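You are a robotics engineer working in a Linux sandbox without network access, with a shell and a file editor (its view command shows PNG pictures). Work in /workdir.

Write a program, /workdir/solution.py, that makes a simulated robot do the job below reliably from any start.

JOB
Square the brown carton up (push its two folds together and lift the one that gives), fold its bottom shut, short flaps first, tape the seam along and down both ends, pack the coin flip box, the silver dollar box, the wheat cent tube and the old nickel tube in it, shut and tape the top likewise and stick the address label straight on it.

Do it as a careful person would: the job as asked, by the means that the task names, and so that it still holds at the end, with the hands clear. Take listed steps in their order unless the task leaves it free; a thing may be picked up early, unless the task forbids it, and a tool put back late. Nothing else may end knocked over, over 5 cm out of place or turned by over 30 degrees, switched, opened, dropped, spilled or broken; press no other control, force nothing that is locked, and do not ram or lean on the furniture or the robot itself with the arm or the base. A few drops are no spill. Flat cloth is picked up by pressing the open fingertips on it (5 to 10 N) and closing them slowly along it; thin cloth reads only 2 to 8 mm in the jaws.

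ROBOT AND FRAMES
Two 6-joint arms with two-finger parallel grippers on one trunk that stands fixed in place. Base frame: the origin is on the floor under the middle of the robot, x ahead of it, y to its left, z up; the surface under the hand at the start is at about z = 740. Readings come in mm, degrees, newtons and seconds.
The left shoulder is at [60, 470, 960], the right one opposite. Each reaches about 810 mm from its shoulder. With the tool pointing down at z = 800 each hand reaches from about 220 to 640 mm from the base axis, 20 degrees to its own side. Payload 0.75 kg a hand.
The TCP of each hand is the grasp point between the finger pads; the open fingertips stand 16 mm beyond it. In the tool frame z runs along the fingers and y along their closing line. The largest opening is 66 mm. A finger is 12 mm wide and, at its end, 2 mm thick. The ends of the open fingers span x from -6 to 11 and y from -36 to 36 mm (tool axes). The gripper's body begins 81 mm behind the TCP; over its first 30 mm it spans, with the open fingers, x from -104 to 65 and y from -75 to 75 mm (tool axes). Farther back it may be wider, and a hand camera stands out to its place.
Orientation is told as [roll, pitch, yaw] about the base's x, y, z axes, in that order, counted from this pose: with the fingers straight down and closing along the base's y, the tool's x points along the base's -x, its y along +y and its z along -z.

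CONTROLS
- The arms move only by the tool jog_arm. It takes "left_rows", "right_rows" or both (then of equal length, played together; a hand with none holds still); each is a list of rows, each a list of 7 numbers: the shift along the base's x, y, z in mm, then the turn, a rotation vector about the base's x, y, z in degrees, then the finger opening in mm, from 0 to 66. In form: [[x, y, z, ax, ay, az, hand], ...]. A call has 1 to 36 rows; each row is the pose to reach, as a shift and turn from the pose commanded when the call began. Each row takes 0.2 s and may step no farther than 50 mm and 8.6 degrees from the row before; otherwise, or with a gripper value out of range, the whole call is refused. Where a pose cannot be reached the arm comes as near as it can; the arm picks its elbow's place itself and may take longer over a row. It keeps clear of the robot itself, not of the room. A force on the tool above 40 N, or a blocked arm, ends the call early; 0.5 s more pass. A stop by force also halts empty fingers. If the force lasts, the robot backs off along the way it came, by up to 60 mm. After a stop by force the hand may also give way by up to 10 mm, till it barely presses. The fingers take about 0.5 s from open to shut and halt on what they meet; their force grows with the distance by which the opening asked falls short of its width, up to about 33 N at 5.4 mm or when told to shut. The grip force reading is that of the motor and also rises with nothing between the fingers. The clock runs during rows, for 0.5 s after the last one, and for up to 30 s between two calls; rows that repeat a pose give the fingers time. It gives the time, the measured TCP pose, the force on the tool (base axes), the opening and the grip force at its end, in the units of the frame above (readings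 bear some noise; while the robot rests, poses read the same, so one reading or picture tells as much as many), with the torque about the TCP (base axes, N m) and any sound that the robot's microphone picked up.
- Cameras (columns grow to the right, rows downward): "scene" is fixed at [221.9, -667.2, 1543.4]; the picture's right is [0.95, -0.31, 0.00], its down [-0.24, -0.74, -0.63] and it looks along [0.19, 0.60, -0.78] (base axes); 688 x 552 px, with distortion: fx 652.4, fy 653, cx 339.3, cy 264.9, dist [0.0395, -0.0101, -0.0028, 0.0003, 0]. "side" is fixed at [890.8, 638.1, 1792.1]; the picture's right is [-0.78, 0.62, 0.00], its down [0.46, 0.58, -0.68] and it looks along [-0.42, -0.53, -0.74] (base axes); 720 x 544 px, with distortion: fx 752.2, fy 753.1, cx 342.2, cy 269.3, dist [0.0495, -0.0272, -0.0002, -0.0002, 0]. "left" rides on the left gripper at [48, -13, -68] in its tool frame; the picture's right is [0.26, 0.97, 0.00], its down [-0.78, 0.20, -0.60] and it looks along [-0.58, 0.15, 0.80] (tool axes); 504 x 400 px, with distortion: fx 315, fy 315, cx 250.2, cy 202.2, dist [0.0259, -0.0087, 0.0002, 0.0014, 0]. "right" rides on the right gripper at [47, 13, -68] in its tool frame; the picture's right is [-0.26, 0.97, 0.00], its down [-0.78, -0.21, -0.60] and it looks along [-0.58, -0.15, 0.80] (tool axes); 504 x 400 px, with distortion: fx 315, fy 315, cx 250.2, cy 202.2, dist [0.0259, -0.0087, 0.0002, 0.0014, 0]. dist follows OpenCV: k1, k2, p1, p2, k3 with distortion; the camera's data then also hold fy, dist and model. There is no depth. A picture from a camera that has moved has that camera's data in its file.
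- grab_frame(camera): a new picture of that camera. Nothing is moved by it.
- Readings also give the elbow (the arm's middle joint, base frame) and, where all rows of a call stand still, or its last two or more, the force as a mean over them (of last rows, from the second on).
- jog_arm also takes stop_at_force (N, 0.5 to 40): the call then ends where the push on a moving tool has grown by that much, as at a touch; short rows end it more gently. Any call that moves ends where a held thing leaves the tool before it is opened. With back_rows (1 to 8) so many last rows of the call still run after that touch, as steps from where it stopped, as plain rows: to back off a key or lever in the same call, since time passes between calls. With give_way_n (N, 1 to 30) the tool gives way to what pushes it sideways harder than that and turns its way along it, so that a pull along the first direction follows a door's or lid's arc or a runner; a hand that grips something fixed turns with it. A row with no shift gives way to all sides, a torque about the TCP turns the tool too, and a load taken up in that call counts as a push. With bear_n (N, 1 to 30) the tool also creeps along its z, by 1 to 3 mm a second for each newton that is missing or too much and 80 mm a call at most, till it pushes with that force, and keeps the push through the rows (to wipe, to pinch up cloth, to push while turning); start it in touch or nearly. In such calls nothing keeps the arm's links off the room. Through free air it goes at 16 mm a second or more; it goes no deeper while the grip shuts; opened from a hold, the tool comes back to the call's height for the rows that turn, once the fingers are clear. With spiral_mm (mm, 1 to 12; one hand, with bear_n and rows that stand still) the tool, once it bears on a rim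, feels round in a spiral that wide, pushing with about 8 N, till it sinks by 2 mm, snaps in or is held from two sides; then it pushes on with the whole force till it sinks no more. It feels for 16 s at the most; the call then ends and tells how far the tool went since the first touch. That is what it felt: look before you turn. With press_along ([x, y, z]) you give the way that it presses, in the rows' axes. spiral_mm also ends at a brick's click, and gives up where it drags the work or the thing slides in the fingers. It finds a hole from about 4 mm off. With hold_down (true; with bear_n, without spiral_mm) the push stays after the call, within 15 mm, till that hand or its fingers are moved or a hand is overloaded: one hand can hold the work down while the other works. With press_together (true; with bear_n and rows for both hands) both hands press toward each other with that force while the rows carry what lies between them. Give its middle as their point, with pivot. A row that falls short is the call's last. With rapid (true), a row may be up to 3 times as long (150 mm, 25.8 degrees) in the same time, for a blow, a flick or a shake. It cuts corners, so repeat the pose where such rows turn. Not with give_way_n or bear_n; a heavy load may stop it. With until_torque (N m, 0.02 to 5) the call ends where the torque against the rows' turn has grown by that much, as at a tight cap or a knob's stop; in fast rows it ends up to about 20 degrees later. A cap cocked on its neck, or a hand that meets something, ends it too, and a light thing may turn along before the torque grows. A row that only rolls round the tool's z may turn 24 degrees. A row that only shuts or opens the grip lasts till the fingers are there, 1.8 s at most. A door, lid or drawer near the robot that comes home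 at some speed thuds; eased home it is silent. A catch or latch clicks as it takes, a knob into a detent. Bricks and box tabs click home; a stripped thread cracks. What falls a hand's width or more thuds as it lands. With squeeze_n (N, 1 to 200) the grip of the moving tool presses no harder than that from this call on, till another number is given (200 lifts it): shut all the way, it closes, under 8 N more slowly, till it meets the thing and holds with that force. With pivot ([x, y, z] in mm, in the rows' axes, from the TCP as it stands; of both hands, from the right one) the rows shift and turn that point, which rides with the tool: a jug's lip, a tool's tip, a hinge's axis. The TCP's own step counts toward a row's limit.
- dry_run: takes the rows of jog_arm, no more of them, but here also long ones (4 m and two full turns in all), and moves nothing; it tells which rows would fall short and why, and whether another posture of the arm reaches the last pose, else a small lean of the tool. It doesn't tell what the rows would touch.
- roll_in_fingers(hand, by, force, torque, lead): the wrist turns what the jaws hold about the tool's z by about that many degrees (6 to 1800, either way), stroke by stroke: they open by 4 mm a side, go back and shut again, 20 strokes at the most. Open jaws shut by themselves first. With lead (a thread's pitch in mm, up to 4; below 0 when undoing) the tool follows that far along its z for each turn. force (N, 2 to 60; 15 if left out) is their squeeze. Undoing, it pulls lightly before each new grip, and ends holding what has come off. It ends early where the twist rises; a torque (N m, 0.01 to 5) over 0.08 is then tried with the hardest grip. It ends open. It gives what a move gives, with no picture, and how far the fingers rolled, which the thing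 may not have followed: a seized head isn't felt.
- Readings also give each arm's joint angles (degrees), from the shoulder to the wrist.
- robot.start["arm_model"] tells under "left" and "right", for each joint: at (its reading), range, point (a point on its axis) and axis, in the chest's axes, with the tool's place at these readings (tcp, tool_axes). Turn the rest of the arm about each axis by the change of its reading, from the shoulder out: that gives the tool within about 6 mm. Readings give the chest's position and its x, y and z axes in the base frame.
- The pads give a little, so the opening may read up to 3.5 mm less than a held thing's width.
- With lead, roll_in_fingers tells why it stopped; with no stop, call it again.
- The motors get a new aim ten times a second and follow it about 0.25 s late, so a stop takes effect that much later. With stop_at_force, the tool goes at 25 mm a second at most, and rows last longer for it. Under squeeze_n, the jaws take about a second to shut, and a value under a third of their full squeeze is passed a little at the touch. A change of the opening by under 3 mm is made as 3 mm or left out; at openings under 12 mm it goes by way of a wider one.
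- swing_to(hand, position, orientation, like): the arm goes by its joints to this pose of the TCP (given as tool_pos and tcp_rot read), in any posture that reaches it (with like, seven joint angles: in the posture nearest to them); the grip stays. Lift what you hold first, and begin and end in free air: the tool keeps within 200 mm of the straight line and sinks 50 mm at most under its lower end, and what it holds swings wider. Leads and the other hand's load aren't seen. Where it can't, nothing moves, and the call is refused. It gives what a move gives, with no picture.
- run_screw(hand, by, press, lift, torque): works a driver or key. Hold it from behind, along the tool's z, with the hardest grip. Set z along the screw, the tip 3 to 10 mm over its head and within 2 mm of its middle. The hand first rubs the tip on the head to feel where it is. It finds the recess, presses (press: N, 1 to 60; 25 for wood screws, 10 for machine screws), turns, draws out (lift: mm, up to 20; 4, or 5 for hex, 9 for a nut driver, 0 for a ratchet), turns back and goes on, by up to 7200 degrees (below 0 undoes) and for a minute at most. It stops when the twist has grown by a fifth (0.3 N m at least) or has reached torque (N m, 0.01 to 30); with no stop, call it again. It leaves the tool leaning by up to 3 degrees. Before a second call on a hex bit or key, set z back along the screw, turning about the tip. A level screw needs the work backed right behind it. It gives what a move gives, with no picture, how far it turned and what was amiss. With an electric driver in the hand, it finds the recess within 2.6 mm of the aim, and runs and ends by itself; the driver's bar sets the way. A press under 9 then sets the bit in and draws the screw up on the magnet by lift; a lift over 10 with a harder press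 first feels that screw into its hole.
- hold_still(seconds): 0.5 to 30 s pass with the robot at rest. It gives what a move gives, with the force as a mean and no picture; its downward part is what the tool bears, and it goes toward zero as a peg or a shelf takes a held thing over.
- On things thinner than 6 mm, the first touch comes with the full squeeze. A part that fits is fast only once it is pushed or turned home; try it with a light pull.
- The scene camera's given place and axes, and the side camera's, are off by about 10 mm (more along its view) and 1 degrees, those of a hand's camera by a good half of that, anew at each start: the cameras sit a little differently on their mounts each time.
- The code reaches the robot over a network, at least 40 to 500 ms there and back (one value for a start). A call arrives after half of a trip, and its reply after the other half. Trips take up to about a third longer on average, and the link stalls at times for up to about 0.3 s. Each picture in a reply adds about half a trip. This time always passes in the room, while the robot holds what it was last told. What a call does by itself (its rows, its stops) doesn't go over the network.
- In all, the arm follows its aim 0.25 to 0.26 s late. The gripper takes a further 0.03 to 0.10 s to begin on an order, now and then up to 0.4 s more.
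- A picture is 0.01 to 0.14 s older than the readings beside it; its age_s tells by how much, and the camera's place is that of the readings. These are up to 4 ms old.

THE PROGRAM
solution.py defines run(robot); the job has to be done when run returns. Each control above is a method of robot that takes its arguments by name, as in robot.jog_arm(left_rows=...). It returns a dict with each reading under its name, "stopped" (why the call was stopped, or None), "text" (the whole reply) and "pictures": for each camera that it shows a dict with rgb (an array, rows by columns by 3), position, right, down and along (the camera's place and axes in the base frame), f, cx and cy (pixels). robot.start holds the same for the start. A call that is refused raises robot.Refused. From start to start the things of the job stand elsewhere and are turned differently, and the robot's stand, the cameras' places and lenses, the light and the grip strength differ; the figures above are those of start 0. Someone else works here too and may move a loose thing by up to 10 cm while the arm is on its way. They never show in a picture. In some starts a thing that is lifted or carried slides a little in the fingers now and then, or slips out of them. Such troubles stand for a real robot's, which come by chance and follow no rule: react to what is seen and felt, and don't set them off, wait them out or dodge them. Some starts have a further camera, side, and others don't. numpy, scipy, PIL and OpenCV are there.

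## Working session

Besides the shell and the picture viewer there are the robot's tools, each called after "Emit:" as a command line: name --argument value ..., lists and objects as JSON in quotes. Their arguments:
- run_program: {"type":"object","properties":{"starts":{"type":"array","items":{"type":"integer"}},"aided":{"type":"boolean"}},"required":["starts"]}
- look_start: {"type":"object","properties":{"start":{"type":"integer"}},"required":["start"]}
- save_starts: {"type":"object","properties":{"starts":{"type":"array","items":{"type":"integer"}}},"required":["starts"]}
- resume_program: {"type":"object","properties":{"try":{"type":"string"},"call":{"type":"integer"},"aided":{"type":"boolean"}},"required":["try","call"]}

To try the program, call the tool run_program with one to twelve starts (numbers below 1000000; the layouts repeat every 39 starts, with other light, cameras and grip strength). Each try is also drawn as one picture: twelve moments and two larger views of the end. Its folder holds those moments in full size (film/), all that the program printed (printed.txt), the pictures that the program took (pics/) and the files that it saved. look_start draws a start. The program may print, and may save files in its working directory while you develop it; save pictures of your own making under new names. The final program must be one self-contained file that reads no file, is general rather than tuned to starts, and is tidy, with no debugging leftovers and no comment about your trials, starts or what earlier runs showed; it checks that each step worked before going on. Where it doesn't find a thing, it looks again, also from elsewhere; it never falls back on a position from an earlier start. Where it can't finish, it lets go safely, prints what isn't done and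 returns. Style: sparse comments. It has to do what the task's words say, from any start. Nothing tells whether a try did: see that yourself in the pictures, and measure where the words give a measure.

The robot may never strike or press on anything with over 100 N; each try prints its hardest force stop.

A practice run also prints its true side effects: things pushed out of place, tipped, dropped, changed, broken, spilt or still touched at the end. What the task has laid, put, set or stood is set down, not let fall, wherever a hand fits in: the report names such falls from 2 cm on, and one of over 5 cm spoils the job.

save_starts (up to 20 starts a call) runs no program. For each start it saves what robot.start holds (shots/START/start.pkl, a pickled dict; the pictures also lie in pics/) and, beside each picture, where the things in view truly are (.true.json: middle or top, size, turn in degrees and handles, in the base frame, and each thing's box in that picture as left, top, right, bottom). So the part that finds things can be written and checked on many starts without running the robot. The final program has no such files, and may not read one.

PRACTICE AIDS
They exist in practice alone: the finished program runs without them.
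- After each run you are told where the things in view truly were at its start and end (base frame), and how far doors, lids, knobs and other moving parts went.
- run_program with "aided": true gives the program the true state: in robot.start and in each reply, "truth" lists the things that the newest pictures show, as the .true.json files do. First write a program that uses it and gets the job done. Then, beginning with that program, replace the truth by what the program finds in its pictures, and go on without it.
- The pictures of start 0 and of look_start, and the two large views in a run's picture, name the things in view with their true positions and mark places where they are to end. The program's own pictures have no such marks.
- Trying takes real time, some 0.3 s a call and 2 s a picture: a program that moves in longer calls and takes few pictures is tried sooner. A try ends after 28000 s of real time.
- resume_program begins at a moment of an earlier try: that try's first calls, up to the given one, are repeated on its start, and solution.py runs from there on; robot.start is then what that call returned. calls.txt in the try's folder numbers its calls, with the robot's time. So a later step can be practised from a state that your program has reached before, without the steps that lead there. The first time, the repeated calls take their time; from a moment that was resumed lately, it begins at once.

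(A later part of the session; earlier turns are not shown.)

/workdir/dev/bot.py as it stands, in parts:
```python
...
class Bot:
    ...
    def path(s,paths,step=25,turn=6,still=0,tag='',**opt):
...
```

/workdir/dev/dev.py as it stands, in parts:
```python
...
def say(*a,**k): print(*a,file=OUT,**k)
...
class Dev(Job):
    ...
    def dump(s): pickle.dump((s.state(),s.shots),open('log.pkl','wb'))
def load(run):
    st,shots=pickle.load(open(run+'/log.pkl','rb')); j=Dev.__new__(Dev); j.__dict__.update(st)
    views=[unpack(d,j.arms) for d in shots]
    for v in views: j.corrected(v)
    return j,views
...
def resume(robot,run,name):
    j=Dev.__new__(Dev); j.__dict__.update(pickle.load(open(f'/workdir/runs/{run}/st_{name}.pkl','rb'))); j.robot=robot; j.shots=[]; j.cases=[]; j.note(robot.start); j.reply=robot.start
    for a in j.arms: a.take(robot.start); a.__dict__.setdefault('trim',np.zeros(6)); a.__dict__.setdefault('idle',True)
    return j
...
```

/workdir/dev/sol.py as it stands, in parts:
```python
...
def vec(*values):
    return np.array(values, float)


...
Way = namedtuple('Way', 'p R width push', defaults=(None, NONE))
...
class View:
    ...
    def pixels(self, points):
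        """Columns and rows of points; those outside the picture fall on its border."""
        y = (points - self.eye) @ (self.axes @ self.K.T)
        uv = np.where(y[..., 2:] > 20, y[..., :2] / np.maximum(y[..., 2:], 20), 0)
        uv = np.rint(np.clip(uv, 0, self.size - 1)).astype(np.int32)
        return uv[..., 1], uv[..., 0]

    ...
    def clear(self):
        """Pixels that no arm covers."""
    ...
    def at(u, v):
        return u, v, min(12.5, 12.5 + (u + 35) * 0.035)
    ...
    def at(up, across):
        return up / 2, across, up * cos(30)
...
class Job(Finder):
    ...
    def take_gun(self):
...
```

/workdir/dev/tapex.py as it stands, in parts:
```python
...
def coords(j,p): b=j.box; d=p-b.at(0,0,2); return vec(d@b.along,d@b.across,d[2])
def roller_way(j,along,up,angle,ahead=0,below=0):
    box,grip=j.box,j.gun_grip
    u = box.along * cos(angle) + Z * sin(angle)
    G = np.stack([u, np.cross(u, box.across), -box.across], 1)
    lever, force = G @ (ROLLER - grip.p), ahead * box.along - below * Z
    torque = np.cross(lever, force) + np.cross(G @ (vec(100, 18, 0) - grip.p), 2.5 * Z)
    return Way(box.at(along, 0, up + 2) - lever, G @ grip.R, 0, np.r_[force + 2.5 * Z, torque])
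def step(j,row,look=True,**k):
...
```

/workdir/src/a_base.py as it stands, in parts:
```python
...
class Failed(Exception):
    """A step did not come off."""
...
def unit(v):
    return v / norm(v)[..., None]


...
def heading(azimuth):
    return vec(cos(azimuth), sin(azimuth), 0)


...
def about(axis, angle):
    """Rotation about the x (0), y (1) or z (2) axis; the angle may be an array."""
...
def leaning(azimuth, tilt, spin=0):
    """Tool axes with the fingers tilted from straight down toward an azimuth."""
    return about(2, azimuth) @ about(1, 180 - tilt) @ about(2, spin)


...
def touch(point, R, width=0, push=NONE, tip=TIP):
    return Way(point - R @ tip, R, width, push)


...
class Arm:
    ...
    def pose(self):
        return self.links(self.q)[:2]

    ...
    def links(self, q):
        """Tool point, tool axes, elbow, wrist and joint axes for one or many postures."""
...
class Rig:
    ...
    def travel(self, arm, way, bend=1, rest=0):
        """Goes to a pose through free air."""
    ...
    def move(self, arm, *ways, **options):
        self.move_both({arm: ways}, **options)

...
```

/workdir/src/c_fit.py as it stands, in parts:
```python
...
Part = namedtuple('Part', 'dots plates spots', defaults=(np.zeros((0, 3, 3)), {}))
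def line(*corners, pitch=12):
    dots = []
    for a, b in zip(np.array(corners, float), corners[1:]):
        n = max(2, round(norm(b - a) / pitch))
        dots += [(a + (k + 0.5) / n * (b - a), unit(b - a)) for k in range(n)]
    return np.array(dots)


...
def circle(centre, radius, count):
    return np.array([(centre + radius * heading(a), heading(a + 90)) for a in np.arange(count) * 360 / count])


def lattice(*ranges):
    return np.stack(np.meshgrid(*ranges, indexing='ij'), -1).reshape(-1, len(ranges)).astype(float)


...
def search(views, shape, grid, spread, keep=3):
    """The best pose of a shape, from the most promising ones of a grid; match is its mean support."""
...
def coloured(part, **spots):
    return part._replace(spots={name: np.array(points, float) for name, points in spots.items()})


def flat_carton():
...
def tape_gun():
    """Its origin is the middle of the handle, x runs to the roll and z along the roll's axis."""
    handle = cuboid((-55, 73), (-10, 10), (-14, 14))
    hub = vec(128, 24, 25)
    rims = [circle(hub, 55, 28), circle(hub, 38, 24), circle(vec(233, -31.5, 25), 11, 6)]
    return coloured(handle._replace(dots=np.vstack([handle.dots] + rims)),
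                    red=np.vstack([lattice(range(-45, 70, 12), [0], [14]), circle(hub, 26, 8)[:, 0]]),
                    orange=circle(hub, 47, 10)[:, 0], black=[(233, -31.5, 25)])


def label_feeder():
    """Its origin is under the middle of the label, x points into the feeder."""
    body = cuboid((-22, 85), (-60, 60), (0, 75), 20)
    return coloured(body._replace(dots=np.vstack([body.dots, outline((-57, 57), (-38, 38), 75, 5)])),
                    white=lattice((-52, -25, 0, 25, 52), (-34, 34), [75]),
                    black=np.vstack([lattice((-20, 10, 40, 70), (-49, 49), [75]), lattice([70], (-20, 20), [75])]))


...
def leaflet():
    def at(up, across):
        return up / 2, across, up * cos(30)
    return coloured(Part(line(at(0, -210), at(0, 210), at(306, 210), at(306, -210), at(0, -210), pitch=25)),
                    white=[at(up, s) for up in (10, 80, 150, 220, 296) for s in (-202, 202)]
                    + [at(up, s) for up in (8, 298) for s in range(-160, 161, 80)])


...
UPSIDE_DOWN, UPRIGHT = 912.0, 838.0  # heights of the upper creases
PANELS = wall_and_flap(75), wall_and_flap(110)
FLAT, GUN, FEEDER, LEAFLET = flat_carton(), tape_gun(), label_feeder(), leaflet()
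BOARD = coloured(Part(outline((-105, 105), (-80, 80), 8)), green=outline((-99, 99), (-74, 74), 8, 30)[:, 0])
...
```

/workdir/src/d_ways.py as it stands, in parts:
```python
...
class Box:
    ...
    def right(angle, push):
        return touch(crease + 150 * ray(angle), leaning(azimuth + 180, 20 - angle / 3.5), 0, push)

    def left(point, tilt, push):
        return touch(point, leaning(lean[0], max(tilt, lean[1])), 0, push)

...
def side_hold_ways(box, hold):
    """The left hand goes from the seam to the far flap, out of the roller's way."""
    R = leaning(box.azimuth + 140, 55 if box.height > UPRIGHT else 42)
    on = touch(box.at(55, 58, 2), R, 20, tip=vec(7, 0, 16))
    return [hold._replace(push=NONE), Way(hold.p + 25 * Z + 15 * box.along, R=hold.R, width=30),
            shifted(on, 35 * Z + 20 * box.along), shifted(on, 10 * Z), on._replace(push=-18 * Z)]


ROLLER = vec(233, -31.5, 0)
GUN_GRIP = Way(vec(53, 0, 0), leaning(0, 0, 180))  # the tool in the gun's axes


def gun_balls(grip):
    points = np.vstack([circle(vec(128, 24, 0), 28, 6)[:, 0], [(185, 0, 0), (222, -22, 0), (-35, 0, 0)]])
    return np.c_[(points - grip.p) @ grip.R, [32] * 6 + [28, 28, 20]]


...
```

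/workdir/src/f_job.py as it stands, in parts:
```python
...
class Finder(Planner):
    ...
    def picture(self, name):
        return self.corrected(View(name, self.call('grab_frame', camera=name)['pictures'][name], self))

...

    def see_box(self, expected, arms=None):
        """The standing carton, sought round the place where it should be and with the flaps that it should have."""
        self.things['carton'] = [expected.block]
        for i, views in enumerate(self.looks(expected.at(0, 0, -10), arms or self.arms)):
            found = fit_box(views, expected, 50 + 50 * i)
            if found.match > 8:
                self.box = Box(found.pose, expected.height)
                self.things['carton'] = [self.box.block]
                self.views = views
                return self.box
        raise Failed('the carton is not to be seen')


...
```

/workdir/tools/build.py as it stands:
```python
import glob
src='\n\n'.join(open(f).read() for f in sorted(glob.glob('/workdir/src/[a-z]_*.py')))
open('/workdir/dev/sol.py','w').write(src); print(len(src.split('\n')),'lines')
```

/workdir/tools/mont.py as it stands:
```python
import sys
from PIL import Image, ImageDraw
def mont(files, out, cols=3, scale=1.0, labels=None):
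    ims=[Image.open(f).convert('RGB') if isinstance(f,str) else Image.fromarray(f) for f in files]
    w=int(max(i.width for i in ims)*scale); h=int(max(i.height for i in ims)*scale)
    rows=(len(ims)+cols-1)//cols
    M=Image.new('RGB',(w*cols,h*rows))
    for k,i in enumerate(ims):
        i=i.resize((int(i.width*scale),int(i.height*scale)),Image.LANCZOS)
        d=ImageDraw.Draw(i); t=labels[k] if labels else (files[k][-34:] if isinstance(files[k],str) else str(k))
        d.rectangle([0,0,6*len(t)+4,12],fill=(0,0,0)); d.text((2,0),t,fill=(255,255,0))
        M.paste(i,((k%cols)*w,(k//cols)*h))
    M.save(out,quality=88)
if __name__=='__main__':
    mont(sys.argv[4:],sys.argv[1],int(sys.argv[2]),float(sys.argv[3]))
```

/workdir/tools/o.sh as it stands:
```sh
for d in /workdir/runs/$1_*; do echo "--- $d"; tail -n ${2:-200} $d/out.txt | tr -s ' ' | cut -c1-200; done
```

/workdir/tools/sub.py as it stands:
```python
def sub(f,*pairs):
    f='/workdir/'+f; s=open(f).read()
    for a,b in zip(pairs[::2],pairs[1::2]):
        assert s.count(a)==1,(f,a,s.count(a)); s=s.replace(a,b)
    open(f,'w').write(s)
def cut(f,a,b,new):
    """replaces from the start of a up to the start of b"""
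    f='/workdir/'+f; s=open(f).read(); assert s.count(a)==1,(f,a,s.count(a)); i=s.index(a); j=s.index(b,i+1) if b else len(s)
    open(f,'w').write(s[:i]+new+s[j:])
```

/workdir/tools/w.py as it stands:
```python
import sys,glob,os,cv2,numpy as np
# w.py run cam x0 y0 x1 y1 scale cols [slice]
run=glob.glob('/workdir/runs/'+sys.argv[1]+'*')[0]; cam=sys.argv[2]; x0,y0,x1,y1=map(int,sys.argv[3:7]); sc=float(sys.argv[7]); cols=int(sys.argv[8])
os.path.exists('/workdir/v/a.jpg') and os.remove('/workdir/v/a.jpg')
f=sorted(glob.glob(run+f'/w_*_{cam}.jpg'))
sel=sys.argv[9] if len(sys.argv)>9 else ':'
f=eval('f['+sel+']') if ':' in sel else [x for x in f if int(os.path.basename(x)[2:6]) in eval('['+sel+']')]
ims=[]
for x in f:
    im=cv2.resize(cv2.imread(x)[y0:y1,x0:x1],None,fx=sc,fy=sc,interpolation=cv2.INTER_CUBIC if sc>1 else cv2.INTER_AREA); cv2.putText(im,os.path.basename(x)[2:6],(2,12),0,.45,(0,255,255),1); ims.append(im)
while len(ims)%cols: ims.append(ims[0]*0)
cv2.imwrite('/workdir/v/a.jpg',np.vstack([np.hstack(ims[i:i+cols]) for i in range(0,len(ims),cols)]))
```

View /workdir/v/a.jpg

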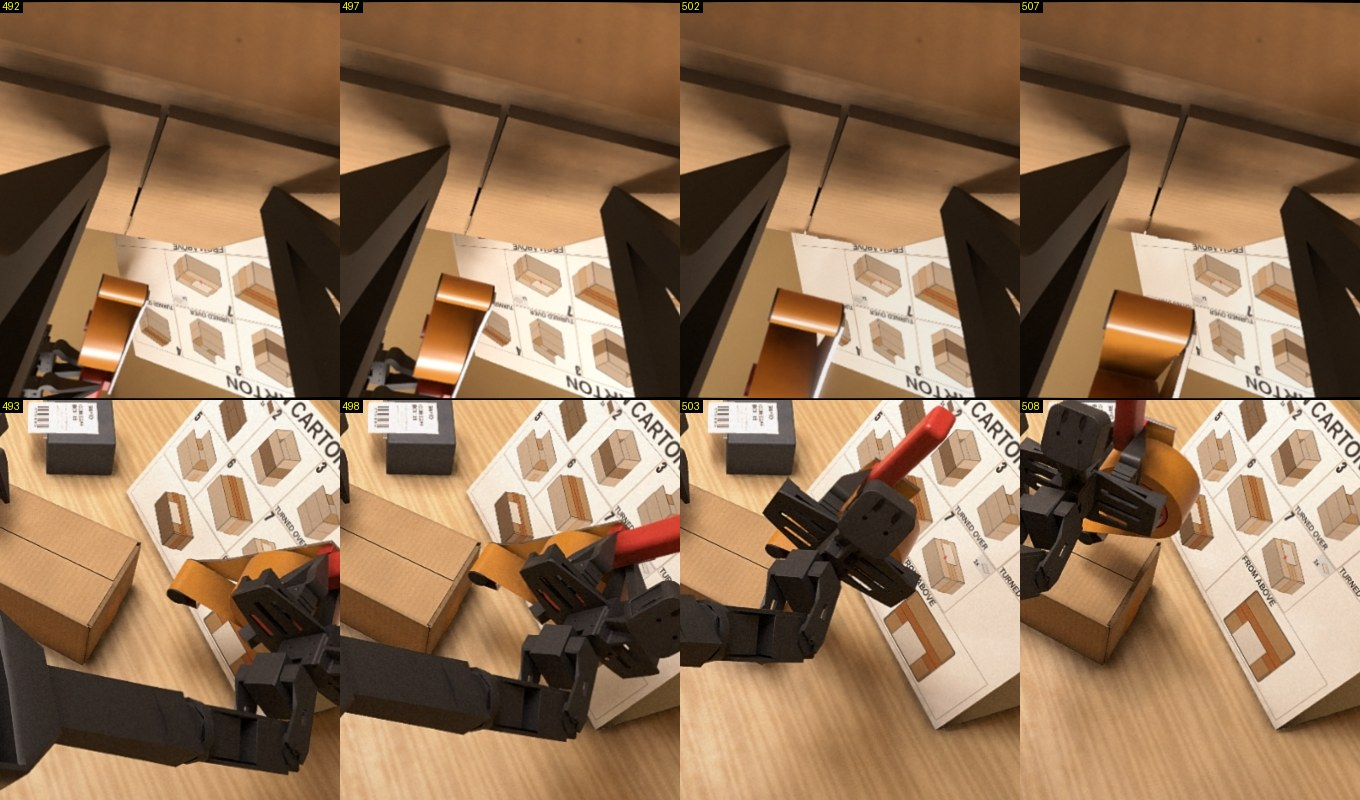

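```bash
cd /workdir; python3 - <<'E'
import sys; sys.path.insert(0,'tools')
from sub import *
sub('src/c_fit.py','''def label_feeder():''','''def gun_head():
    """The roll, the roller and the tape between them, as seen from ahead."""
    hub, rims = vec(128, 24, 0), []
    for side in (-24 * Z, 24 * Z):
        rims += [circle(hub + side, 55, 36)[22:31], circle(ROLLER + side, 12.5, 12), line(vec(150, -28, 0) + side, vec(220, -24, 0) + side, pitch=6)]
    rims += [line(ROLLER + 12.5 * heading(a) - 24 * Z, ROLLER + 12.5 * heading(a) + 24 * Z, pitch=6) for a in (-30, 150)]
    tape = np.vstack([circle(hub, 55, 36)[22:31:2, 0], circle(ROLLER, 12.5, 8)[5:, 0], [(170, -27, 0), (200, -25, 0)]])
    return coloured(Part(np.vstack(rims)), orange=np.vstack([tape + z * Z for z in (-20, 0, 20)]),
                    black=circle(ROLLER + 25 * Z, 6, 6)[:, 0])


def gun_grip(pose):
    """The tool in the gun's axes, once the gun has slid along x and z and turned about y and z in the fingers."""
    turn = about(1, pose[..., 2]) @ about(2, pose[..., 3])
    return Way(GUN_GRIP.p + pose[..., :1] * X + pose[..., 1:2] * Z, np.swapaxes(turn, -1, -2) @ GUN_GRIP.R)


def held_gun(p, R):
    def shape(pose):
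        grip = gun_grip(pose)
        axes = R @ np.swapaxes(grip.R, 1, 2)
        return [(GUN_HEAD, p - (axes @ grip.p[..., None])[..., 0], axes)]
    return shape


def label_feeder():''',
'''PANELS = wall''','''ROLLER = vec(233, -31.5, 0)
GUN_GRIP = Way(vec(53, 0, 0), leaning(0, 0, 180))  # the tool in the gun's axes
PANELS = wall''',
"FLAT, GUN, FEEDER, LEAFLET = flat_carton(), tape_gun(), label_feeder(), leaflet()","FLAT, GUN, GUN_HEAD, FEEDER, LEAFLET = flat_carton(), tape_gun(), gun_head(), label_feeder(), leaflet()",
"circle(vec(233, -31.5, 25), 11, 6)","circle(ROLLER + 25 * Z, 11, 6)","black=[(233, -31.5, 25)]","black=[ROLLER + 25 * Z]")
sub('src/d_ways.py','''ROLLER = vec(233, -31.5, 0)
GUN_GRIP = Way(vec(53, 0, 0), leaning(0, 0, 180))  # the tool in the gun's axes


''','')
E
python3 tools/build.py; cat > /tmp/g3.py <<'E'
import sys; sys.path.insert(0,'/workdir/tools'); sys.path.insert(0,'/workdir/dev')
import os; os.chdir('/tmp')
from tapex import *
from mont import mont
j,views=load('/workdir/runs/078_start0'); ims=[]
for n in (492,497,502,513):
  for names in (('left',),('left','scene'),('left','scene','side')):
    V=[v for v in views if n<=v.n<n+3 and v.name in names]; v=V[0]
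    p,R=j.right.links(v.postures[j.right][0]+j.right.offset)[:2]
    t0=time.time(); sh=held_gun(p,R)
    f=search(V,sh,lattice(range(-24,25,6),[0],range(-10,31,2),(-3,0,3)),(3,1.5,1.2,1.5))
    part,o,G=sh(f.pose[None])[0]; print(n,len(V),f.pose,'m%.0f'%f.match,coords(j,o[0]+G[0]@ROLLER),'%.1f'%(time.time()-t0))
    if len(V)==2 and n<500:
      for v in V:
        im=cv2.resize(v.rgb,None,fx=3,fy=3,interpolation=cv2.INTER_CUBIC)
        for pts,c in ((part.dots[:,0],(0,255,0)),(part.spots['orange'],(0,0,255))):
            y=(pts@G[0].T+o[0]-v.eye)@(v.axes@v.K.T); uv=y[:,:2]/y[:,2:]*3+1
            for u in uv: cv2.circle(im,tuple(np.int32(u).tolist()),1,c,-1)
        c=np.int32(uv.mean(0)); ims.append(np.ascontiguousarray(im[max(0,c[1]-200):c[1]+200,c[0]-170:c[0]+170]))
mont(ims,'/workdir/v/a.jpg',4,1)
E
python3 /tmp/g3.py
```

```text
1852 lines
492 1 [-1.8 -0.5  5.3 -3.8] m27 [-181.3   14.1   52. ] 0.2
492 2 [-0.3 -0.4  6.  -0.1] m25 [-190.4   16.3   44.7] 0.3
492 3 [ 1.4 -0.1  5.7  0.2] m23 [-192.1   15.7   45.4] 0.5
497 1 [-1.7  1.6  4.2 -4.1] m28 [-130.6   12.7   52.4] 0.2
497 2 [-3.8 -1.5  6.4  0.4] m23 [-139.6   16.9   40.4] 0.5
497 3 [3.4 3.3 4.  0.5] m22 [-143.7   13.4   45.9] 0.5
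502 1 [-5.8  1.3  4.9 -1.6] m31 [-73.3  15.9  52.9] 0.2
502 2 [-2.5  0.7  5.2 -0.2] m29 [-78.6  16.3  53.5] 0.4
502 3 [0.6 0.9 5.1 1.3] m23 [-83.7  15.9  54.1] 0.5
513 1 [-11.3  -0.8   5.3  -5.2] m30 [-136.9   14.9   40.7] 0.2
513 2 [-6.9 -1.1  6.3  0.5] m25 [-152.9   17.8   30.7] 0.4
513 3 [-3.1  0.6  5.7  1.4] m22 [-157.    17.    31.9] 0.5
```

View /workdir/v/a.jpg

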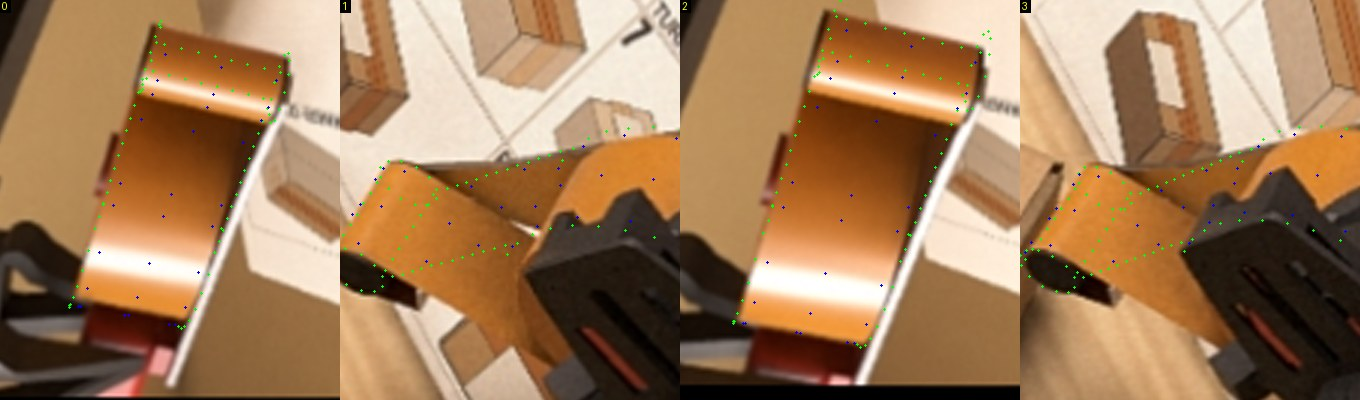

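```bash
cd /workdir; python3 - <<'E'
import sys; sys.path.insert(0,'tools')
from sub import *
cut('src/c_fit.py','def gun_head():','def label_feeder():','''def gun_head():
    """The roll, the roller and the tape between them."""
    hub, edges = vec(128, 24, 0), []
    for side in (-24 * Z, 24 * Z):
        edges += [circle(hub + side, 55, 36)[24:], circle(ROLLER + side, 13.5, 12),
                  line(vec(177, 49, 0) + side, vec(221, -38, 0) + side, pitch=10)]
    edges += [line(ROLLER + 13.5 * heading(a) - 24 * Z, ROLLER + 13.5 * heading(a) + 24 * Z, pitch=6) for a in (-30, 150)]
    tape = np.vstack([circle(hub, 55, 36)[27::2, 0], circle(ROLLER, 13.5, 8)[5:, 0]])
    return coloured(Part(np.vstack(edges)), orange=np.vstack([tape + z * Z for z in (-20, 0, 20)]),
                    black=circle(ROLLER + 25 * Z, 7, 8)[:, 0])


def gun_grip(pose):
    """The tool in the gun's axes, once the gun has slid along its handle and dipped in the fingers."""
    return Way(GUN_GRIP.p + pose[..., :1] * X, about(1, -pose[..., 1]) @ GUN_GRIP.R)


def held_gun(p, R):
    def shape(pose):
        grip = gun_grip(pose)
        axes = R @ np.swapaxes(grip.R, 1, 2)
        return [(GUN_HEAD, p - (axes @ grip.p[..., None])[..., 0], axes)]
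    return shape


''')
E
python3 tools/build.py; sed -i 's/lattice(range(-24,25,6),\[0\],range(-10,31,2),(-3,0,3)),(3,1.5,1.2,1.5)/lattice(range(-30,21,5),range(-10,31,2)),(3,1.2)/' /tmp/g3.py; python3 /tmp/g3.py
```

```text
1852 lines
492 1 [10.7  5. ] m26 [-196.7   12.8   53.4] 0.3
492 2 [6.8 4.7] m24 [-194.4   12.3   50.2] 0.5
492 3 [5.1 5.2] m20 [-193.5   13.9   48.8] 0.6
497 1 [10.7  5.2] m26 [-146.7   13.2   53. ] 0.2
497 2 [7.3 4.8] m22 [-144.8   12.4   50.2] 0.5
497 3 [3.5 5.2] m19 [-142.6   13.7   47.2] 0.5
502 1 [-2.5  5.4] m26 [-79.1  16.3  53.2] 0.3
502 2 [-2.3  5.5] m27 [-79.2  16.3  53.4] 0.5
502 3 [-2.1  5.3] m14 [-79.2  15.7  53.5] 0.5
513 1 [6.6 4.9] m26 [-159.1   13.3   42.7] 0.3
513 2 [1.9 4.9] m24 [-156.4   13.5   38.8] 0.5
513 3 [0.5 5. ] m19 [-155.7   14.    37.7] 0.5
```

View /workdir/v/a.jpg

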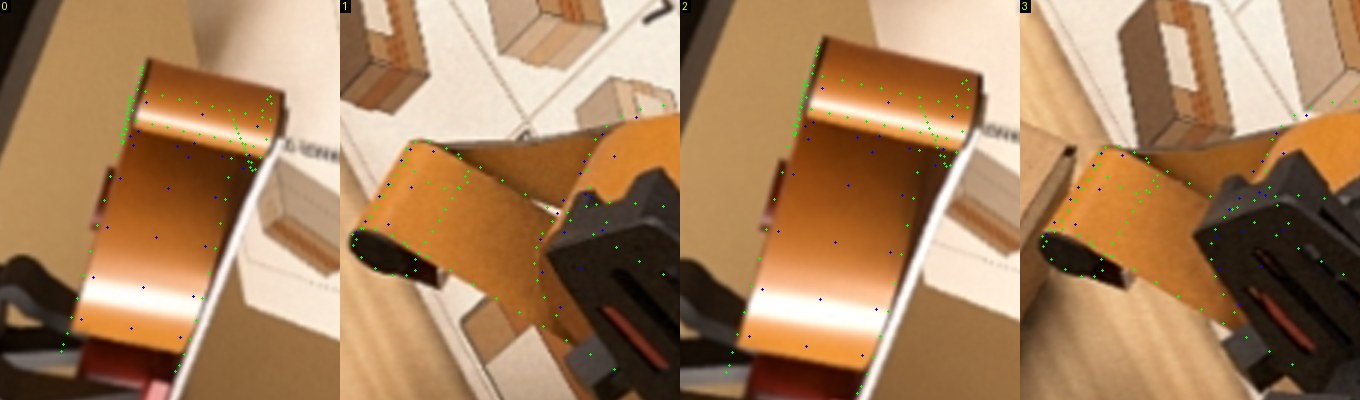

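```bash
cd /workdir; python3 - <<'E'
import sys; sys.path.insert(0,'tools')
from sub import *
sub('src/c_fit.py','''    edges += [line(ROLLER + 13.5 * heading(a) - 24 * Z, ROLLER + 13.5 * heading(a) + 24 * Z, pitch=6) for a in (-30, 150)]
''','''    edges += [line(rim - 24 * Z, rim + 24 * Z, pitch=5) for rim in (ROLLER + 13.5 * heading(a) for a in (35, 215, 280))]
''',"circle(ROLLER, 13.5, 8)[5:, 0]]","circle(ROLLER, 13.5, 12)[9:, 0]]")
E
python3 tools/build.py; python3 /tmp/g3.py
```

```text
1852 lines
492 1 [4.7 5.1] m23 [-193.2   13.6   48.5] 0.2
492 2 [4.8 5. ] m25 [-193.3   13.2   48.6] 0.5
492 3 [4.4 5.1] m19 [-193.1   13.6   48.2] 0.5
497 1 [5.1 4.9] m22 [-143.5   12.9   48.5] 0.2
497 2 [5.3 4.6] m23 [-143.6   12.1   48.6] 0.4
497 3 [5.  5.1] m17 [-143.5   13.4   48.4] 0.5
502 1 [3.5 5.3] m25 [-81.2  15.3  58.8] 0.2
502 2 [3.5 5.3] m27 [-81.2  15.2  58.8] 0.5
502 3 [3.5 5.3] m18 [-81.2  15.2  58.8] 0.5
513 1 [-3.9  5.3] m22 [-153.2   15.5   34.1] 0.2
513 2 [0.3 5. ] m24 [-155.5   13.9   37.5] 0.4
513 3 [-3.2  5.6] m18 [-153.7   16.2   34.8] 0.5
```

```bash
cd /workdir; cat > /tmp/t1.py <<'E'
import sys; sys.path.insert(0,'/workdir/tools'); sys.path.insert(0,'/workdir/dev')
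import os; os.chdir('/tmp')
from dev import *
from mont import mont
np.set_printoptions(precision=2,linewidth=220)
j,views=load('/workdir/runs/'+sys.argv[1]); V=views[-int(sys.argv[2]):]; b=j.box
path=[(b.at(-112,0,-d),-b.along) for d in range(60,5,-6)]+[(b.at(a,0,2),Z) for a in range(-100,101,25)]+[(b.at(112,0,-d),b.along) for d in range(6,61,6)]
P,N=np.array([p for p,_ in path]),np.array([n for _,n in path]); ims=[]
for v in V:
    pts=P[:,None]+vec(-14,-8,8,14,-48,-40,40,48)[:,None]*b.across
    r,c=v.pixels(pts); L=np.log(cv2.GaussianBlur(v.rgb,(0,0),.8)+10.); h=(L[...,0]-L[...,2])[r,c]
    ok=v.clear[r,c].all(1)&((unit(v.eye-P)*N).sum(1)>.15)
    print(v.name[:2],' '.join('%3d'%(100*x) if o else '  .' for x,o in zip(h[:,:4].mean(1)-h[:,4:].mean(1),ok)))
    r,c=v.pixels(b.rim); ims.append(np.ascontiguousarray(v.rgb[max(r-120,0):r+140,max(c-150,0):c+150]))
mont(ims,'/workdir/v/a.jpg',5,1)
E
python3 /tmp/t1.py 074_start0 5
```

```text
le   .   .   .   .   .   .   .   .   .   .  92  81  84  84  85  85  84  84  82   9  -1   0   1   0   0   0   0   0   1
ri   .   .   .   .   .   .   .   .   .   .  79  75  72  70  66  64  61  58   .   .   .   .   .   .   .   .   .   .   .
ri   .   .   .   .   .   .   .   .   .   .   .  84  81  81  79  77  74  71   .   .   .   .   .   .   .   .   .   .   .
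sc   1   0  -1  -1  -5  -3  -9  -9   1  18  71  67  67  66  64  62  60  57  55   .   .   .   .   .   .   .   .   .   .
si   .   .   .   .   .   .   .   .   .   .  81  80  80  80  76  75  76  74  77  23  12   0  -1   0   0   0   0  -1   0
```

View /workdir/v/a.jpg

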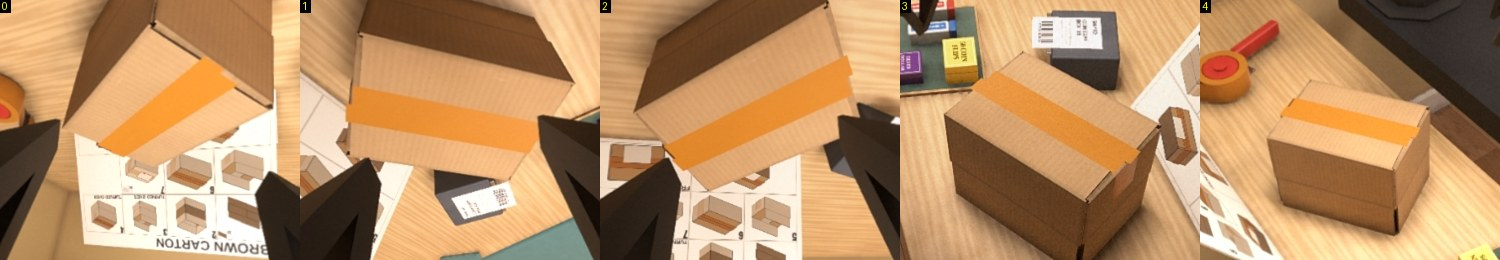

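```bash
cd /workdir; python3 - <<'E'
import sys; sys.path.insert(0,'tools')
from sub import *
sub('src/d_ways.py',"""        torque = np.cross(lever, force) + np.cross(G @ (vec(100, 18, 0) - grip.p), 2.5 * Z)
        return Way(box.at(along, 0, up + 2) - lever, G @ grip.R, 0, np.r_[force + 2.5 * Z, torque])""",
"""        torque = np.cross(lever, force) + np.cross(G @ (vec(100, 18, 0) - grip.p), GUN_WEIGHT)
        return Way(box.at(along, 0, up + 2) - lever, G @ grip.R, 0, np.r_[force + GUN_WEIGHT, torque])""",
"def gun_balls(grip):","GUN_WEIGHT = 3.8 * Z\n\n\ndef gun_balls(grip):",
"on = touch(box.at(55, 58, 2), R, 20, tip=vec(7, 0, 16))","on = touch(box.at(55, 60, 2), R, 13, tip=vec(7, 0, 16))")
sub('src/f_job.py',"""    def see_box(self""","""    def see_gun(self):
        \"\"\"How the gun sits in the right hand, as the left hand on the seam sees it.\"\"\"
        found = search([self.picture('left'), self.picture('scene')], held_gun(*self.right.pose),
                       lattice(range(-35, 26, 5), range(-14, 35, 2)), (3, 1.2))
        say('  gun in hand', found.pose, found.match)
        if found.match < 12 or not (-22 < found.pose[0] < 18 and -10 < found.pose[1] < 18):
            raise Failed('the tape gun sits askew in the fingers')
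        return gun_grip(found.pose)

    def see_box(self""")
sub('dev/tapex.py',"np.cross(G @ (vec(100, 18, 0) - grip.p), 2.5 * Z)","np.cross(G @ (vec(100, 18, 0) - grip.p), GUN_WEIGHT)","force + 2.5 * Z","force + GUN_WEIGHT")
E
python3 tools/build.py; cat > solution.py <<'E'
import sys; sys.path.insert(0,'/workdir/dev')
from tapex import *
def run(robot):
    j=resume(robot,'076_start0','10'); j.take_gun()
    j.travel(j.right,roller_way(j,-170,55,-55),-1); step(j,(-170,55,-55)); j.gun_grip=j.see_gun(); down=-40
    try:
      for row in ((-170,55,-55),(-155,down,-55),(-128, down, -55, 6)): step(j,row)
      for row in ((-128, -15, -55, 6), (-128, 0, -55, 4, -2),(-128, 12, -55, 2, -2), (-124, 24, -58), (-106, 24, -65), (-106, 14, -65, 0, 6),(20, 14, -70, 1, 6)): step(j,row,False)
      j.move(j.left, *side_hold_ways(j.box, j.left.way), step=12, rest=2)
      for row in ((60, 14, -85, 0, 6), (100, 14, -105, 0, 6), (108, 14, -110, 0, 5), (118, 16, -115, 0, 2), (132, 12, -128),(132, -5, -146),
          (126, -8, -146), (126, -8, -146, -6), (126, -22, -146, -6),(126, down, -146, -6),(126, down, -137, -6),(126, down, -128, -6), (140, down, -126),(170,down,-130),(190,10,-120),(160,90,-100)): step(j,row)
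    finally: j.dump()
E
```

```text
1864 lines
```

Emit:
resume_program --try "076_start0" --call 469 --aided true

```text
start 0: the program ran to its end; ended at 1153 s after 70 calls; force stops 0; side effects: swap carton back top is still touched; tape gun is still touched; picture: runs/079_start0/film.png
truly, at the start (base frame, mm): brown carton middle [442.0, -169.0, 742.0], turned -94.0 degrees; coin flip box middle [390.0, 138.0, 768.0], turned -101.0 degrees; brown carton inside top [400.0, -166.0, 818.0], turned -94.0 degrees; silver dollar box middle [300.0, 156.0, 761.0], turned -101.0 degrees; wheat cent tube middle [376.0, 288.0, 762.0], turned -101.0 degrees; old nickel tube middle [364.0, 229.0, 762.0], turned -101.0 degrees; address label middle [564.0, 96.0, 815.0], turned -111.0 degrees; goods board middle [360.0, 207.0, 744.0], turned -101.0 degrees; brown carton left bottom flap middle [362.0, -129.0, 748.0], turned to 0.0 degrees (shut 90.0, open 0.0); brown carton front bottom flap middle [356.0, -164.0, 742.0], turned to 0.0 degrees (shut 90.0, open 0.0); brown carton left wall middle [444.0, -134.0, 748.0], turned to 2.0 degrees (shut 90.0, open 0.0); brown carton back bottom flap middle [347.0, -313.0, 751.0], turned to 0.0 degrees (shut 90.0, open 0.0); brown carton back wall middle [433.0, -319.0, 751.0], turned to 178.0 degrees (shut 90.0, open 0.0); label feeder middle [588.0, 87.0, 777.0], turned -111.0 degrees; brown carton left top flap middle [526.0, -139.0, 748.0], turned to 0.0 degrees (shut 90.0, open 0.0); brown carton right bottom flap middle [348.0, -349.0, 744.0], turned to -0.0 degrees (shut 90.0, open 0.0)
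truly, at the end (base frame, mm): brown carton middle [372.0, -215.0, 790.0], turned 130.0 degrees; address label middle [564.0, 96.0, 815.0], turned -111.0 degrees; red tape gun middle [341.0, -57.0, 1070.0], turned -48.0 degrees; brown carton right top flap middle [384.0, -108.0, 834.0], turned to 90.0 degrees (shut 90.0, open 0.0); brown carton back top flap middle [460.0, -140.0, 838.0], turned to 90.3 degrees (shut 90.0, open 0.0); brown carton back wall middle [490.0, -116.0, 790.0], turned to 90.6 degrees (shut 90.0, open 0.0); brown carton right wall middle [360.0, -79.0, 790.0], turned to 89.4 degrees (shut 90.0, open 0.0); brown carton front top flap middle [402.0, -190.0, 838.0], turned to 90.2 degrees (shut 90.0, open 0.0); brown carton left top flap middle [478.0, -222.0, 834.0], turned to 90.0 degrees (shut 90.0, open 0.0); brown carton left wall middle [503.0, -251.0, 790.0], turned to 89.4 degrees (shut 90.0, open 0.0); label feeder middle [588.0, 87.0, 777.0], turned -111.0 degrees; goods board middle [360.0, 207.0, 744.0], turned -101.0 degrees; carton leaflet middle [716.0, -247.0, 873.0], turned -92.0 degrees
truly, parts that move: brown carton left bottom flap turns from 90 (shut) to 0 (open) degrees: 0 at the start, 0 to 0 on the way, 0 at the end; brown carton front bottom flap turns from 90 (shut) to 0 (open) degrees: 0 at the start, 0 to 0 on the way, 0 at the end; brown carton left wall turns from 90 (shut) to 0 (open) degrees: 2 at the start, 2 to 89.5 on the way, 89.4 at the end; brown carton back bottom flap turns from 90 (shut) to 0 (open) degrees: 0 at the start, 0 to 0 on the way, 0 at the end; brown carton back wall turns from 90 (shut) to 0 (open) degrees: 178 at the start, 90.5 to 178 on the way, 90.6 at the end; brown carton left top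 flap turns from 90 (shut) to 0 (open) degrees: 0 at the start, 0 to 90.1 on the way, 90 at the end; brown carton right bottom flap turns from 90 (shut) to 0 (open) degrees: -0 at the start, -0 to -0 on the way, -0 at the end; brown carton right top flap turns from 90 (shut) to 0 (open) degrees: 90.1 at the start, 90 to 90.1 on the way, 90 at the end
```

```bash
cd /workdir; sh tools/o.sh 079 28; python3 tools/w.py 079 side 230 130 450 330 1.5 4 -12:
```

```text
--- /workdir/runs/079_start0
#491 (-170, 55, -55) [-170. -1.4 50.3] a-55 F(3,-4) true [-176.1 17.4 55.5] a-56 90 90 90 90 
 gun in hand [5.8 4.4] 24.013762
#495 (-170, 55, -55) [-170.1 -0.2 50. ] a-55 F(-1,-8) true [-171.6 5.7 51.3] a-55 90 90 90 90 
#497 (-155, -40, -55) [-156.6 0.8 -38.6] a-56 F(-1,-1) true [-157. 7.4 -37.7] a-56 90 90 90 90 
#499 (-128, -40, -55, 6) [-127.6 -0.8 -45.6] a-57 F(-7,-8) true [-130.5 6.7 -47.7] a-58 90 90 90 90 rip
#500 (-128, -15, -55, 6) [-126.9 -0.1 -23.6] a-57 F(-7,-9) 
#501 (-128, 0, -55, 4, -2) [-126.5 -1.1 -7.3] a-57 F(-4,-9) rip
#502 (-128, 12, -55, 2, -2) [-117.8 1.6 13.3] a-54 F(-1,-8) 
#503 (-124, 24, -58) [-125. 0.2 21.2] a-58 F(-4,-7) 
#504 (-106, 24, -65) [-106.1 -0.3 21.9] a-65 F(-3,-7) 
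#505 (-106, 14, -65, 0, 6) [-104.8 -1.7 12.4] a-65 F(-1,3) rip
#506 (20, 14, -70, 1, 6) [24.2 -2.5 12.9] a-69 F(-1,-3) rip, rip, rip, rip
#509 (60, 14, -85, 0, 6) [60.5 -1.2 13.3] a-84 F(-0,-2) true [58.6 1.9 12.9] a-85 90 90 90 90 rip, rip
#511 (100, 14, -105, 0, 6) [96. -0.2 13.3] a-105 F(-2,3) true [92.1 4.3 13.6] a-106 90 90 90 90 rip, rip
#513 (108, 14, -110, 0, 5) [103.6 -0.4 13.2] a-110 F(-4,0) true [100. 3.4 13.6] a-111 90 90 90 90 
#515 (118, 16, -115, 0, 2) [119.4 -1.6 11.7] a-114 F(-3,-3) true [116.8 3.9 12.3] a-115 90 90 90 90 
#517 (132, 12, -128) [133.7 0.4 10.7] a-127 F(-3,-2) true [130. 3.4 11.2] a-128 90 90 90 90 
#519 (132, -5, -146) [134.5 -1.1 -6.8] a-145 F(-3,-2) true [131.3 4.8 -5.7] a-145 90 90 90 90 
#521 (126, -8, -146) [129.8 -0.6 -8.5] a-145 F(1,-3) true [126.6 3.7 -6.1] a-145 90 90 90 90 
#523 (126, -8, -146, -6) [125.3 0.8 -10. ] a-144 F(5,-3) true [123. 3.8 -9.3] a-145 90 90 90 90 rip
#525 (126, -22, -146, -6) [125.2 0.6 -26.6] a-144 F(4,-1) true [123. 2.8 -26.4] a-144 90 90 90 90 rip
#527 (126, -40, -146, -6) [124.8 -0.9 -44.9] a-144 F(2,-1) true [123.7 2.2 -46. ] a-143 90 90 90 90 rip
#529 (126, -40, -137, -6) [124. -0. -46.5] a-136 F(8,-9) true [121.6 4.4 -46.5] a-136 90 90 90 90 
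#531 (126, -40, -128, -6) [125.2 -0.1 -44.8] a-127 F(8,-7) true [125. 3.1 -45.1] a-126 90 90 90 90 snap
#533 (140, -40, -126) [141.2 -2.1 -44. ] a-125 F(1,-7) true [141.2 1.9 -45.5] a-125 90 90 90 90 
#535 (170, -40, -130) [172.5 0. -40.8] a-129 F(-3,-2) true [173.8 4.3 -43.2] a-128 90 90 90 90 
#537 (190, 10, -120) [192.1 -2.2 5.5] a-119 F(0,-8) true [192.8 2.8 4.5] a-119 90 90 90 90 
#539 (160, 90, -100) [161.7 -0.3 85. ] a-100 F(4,-6) true [162. 5.2 85.1] a-100 90 90 90 90 
```

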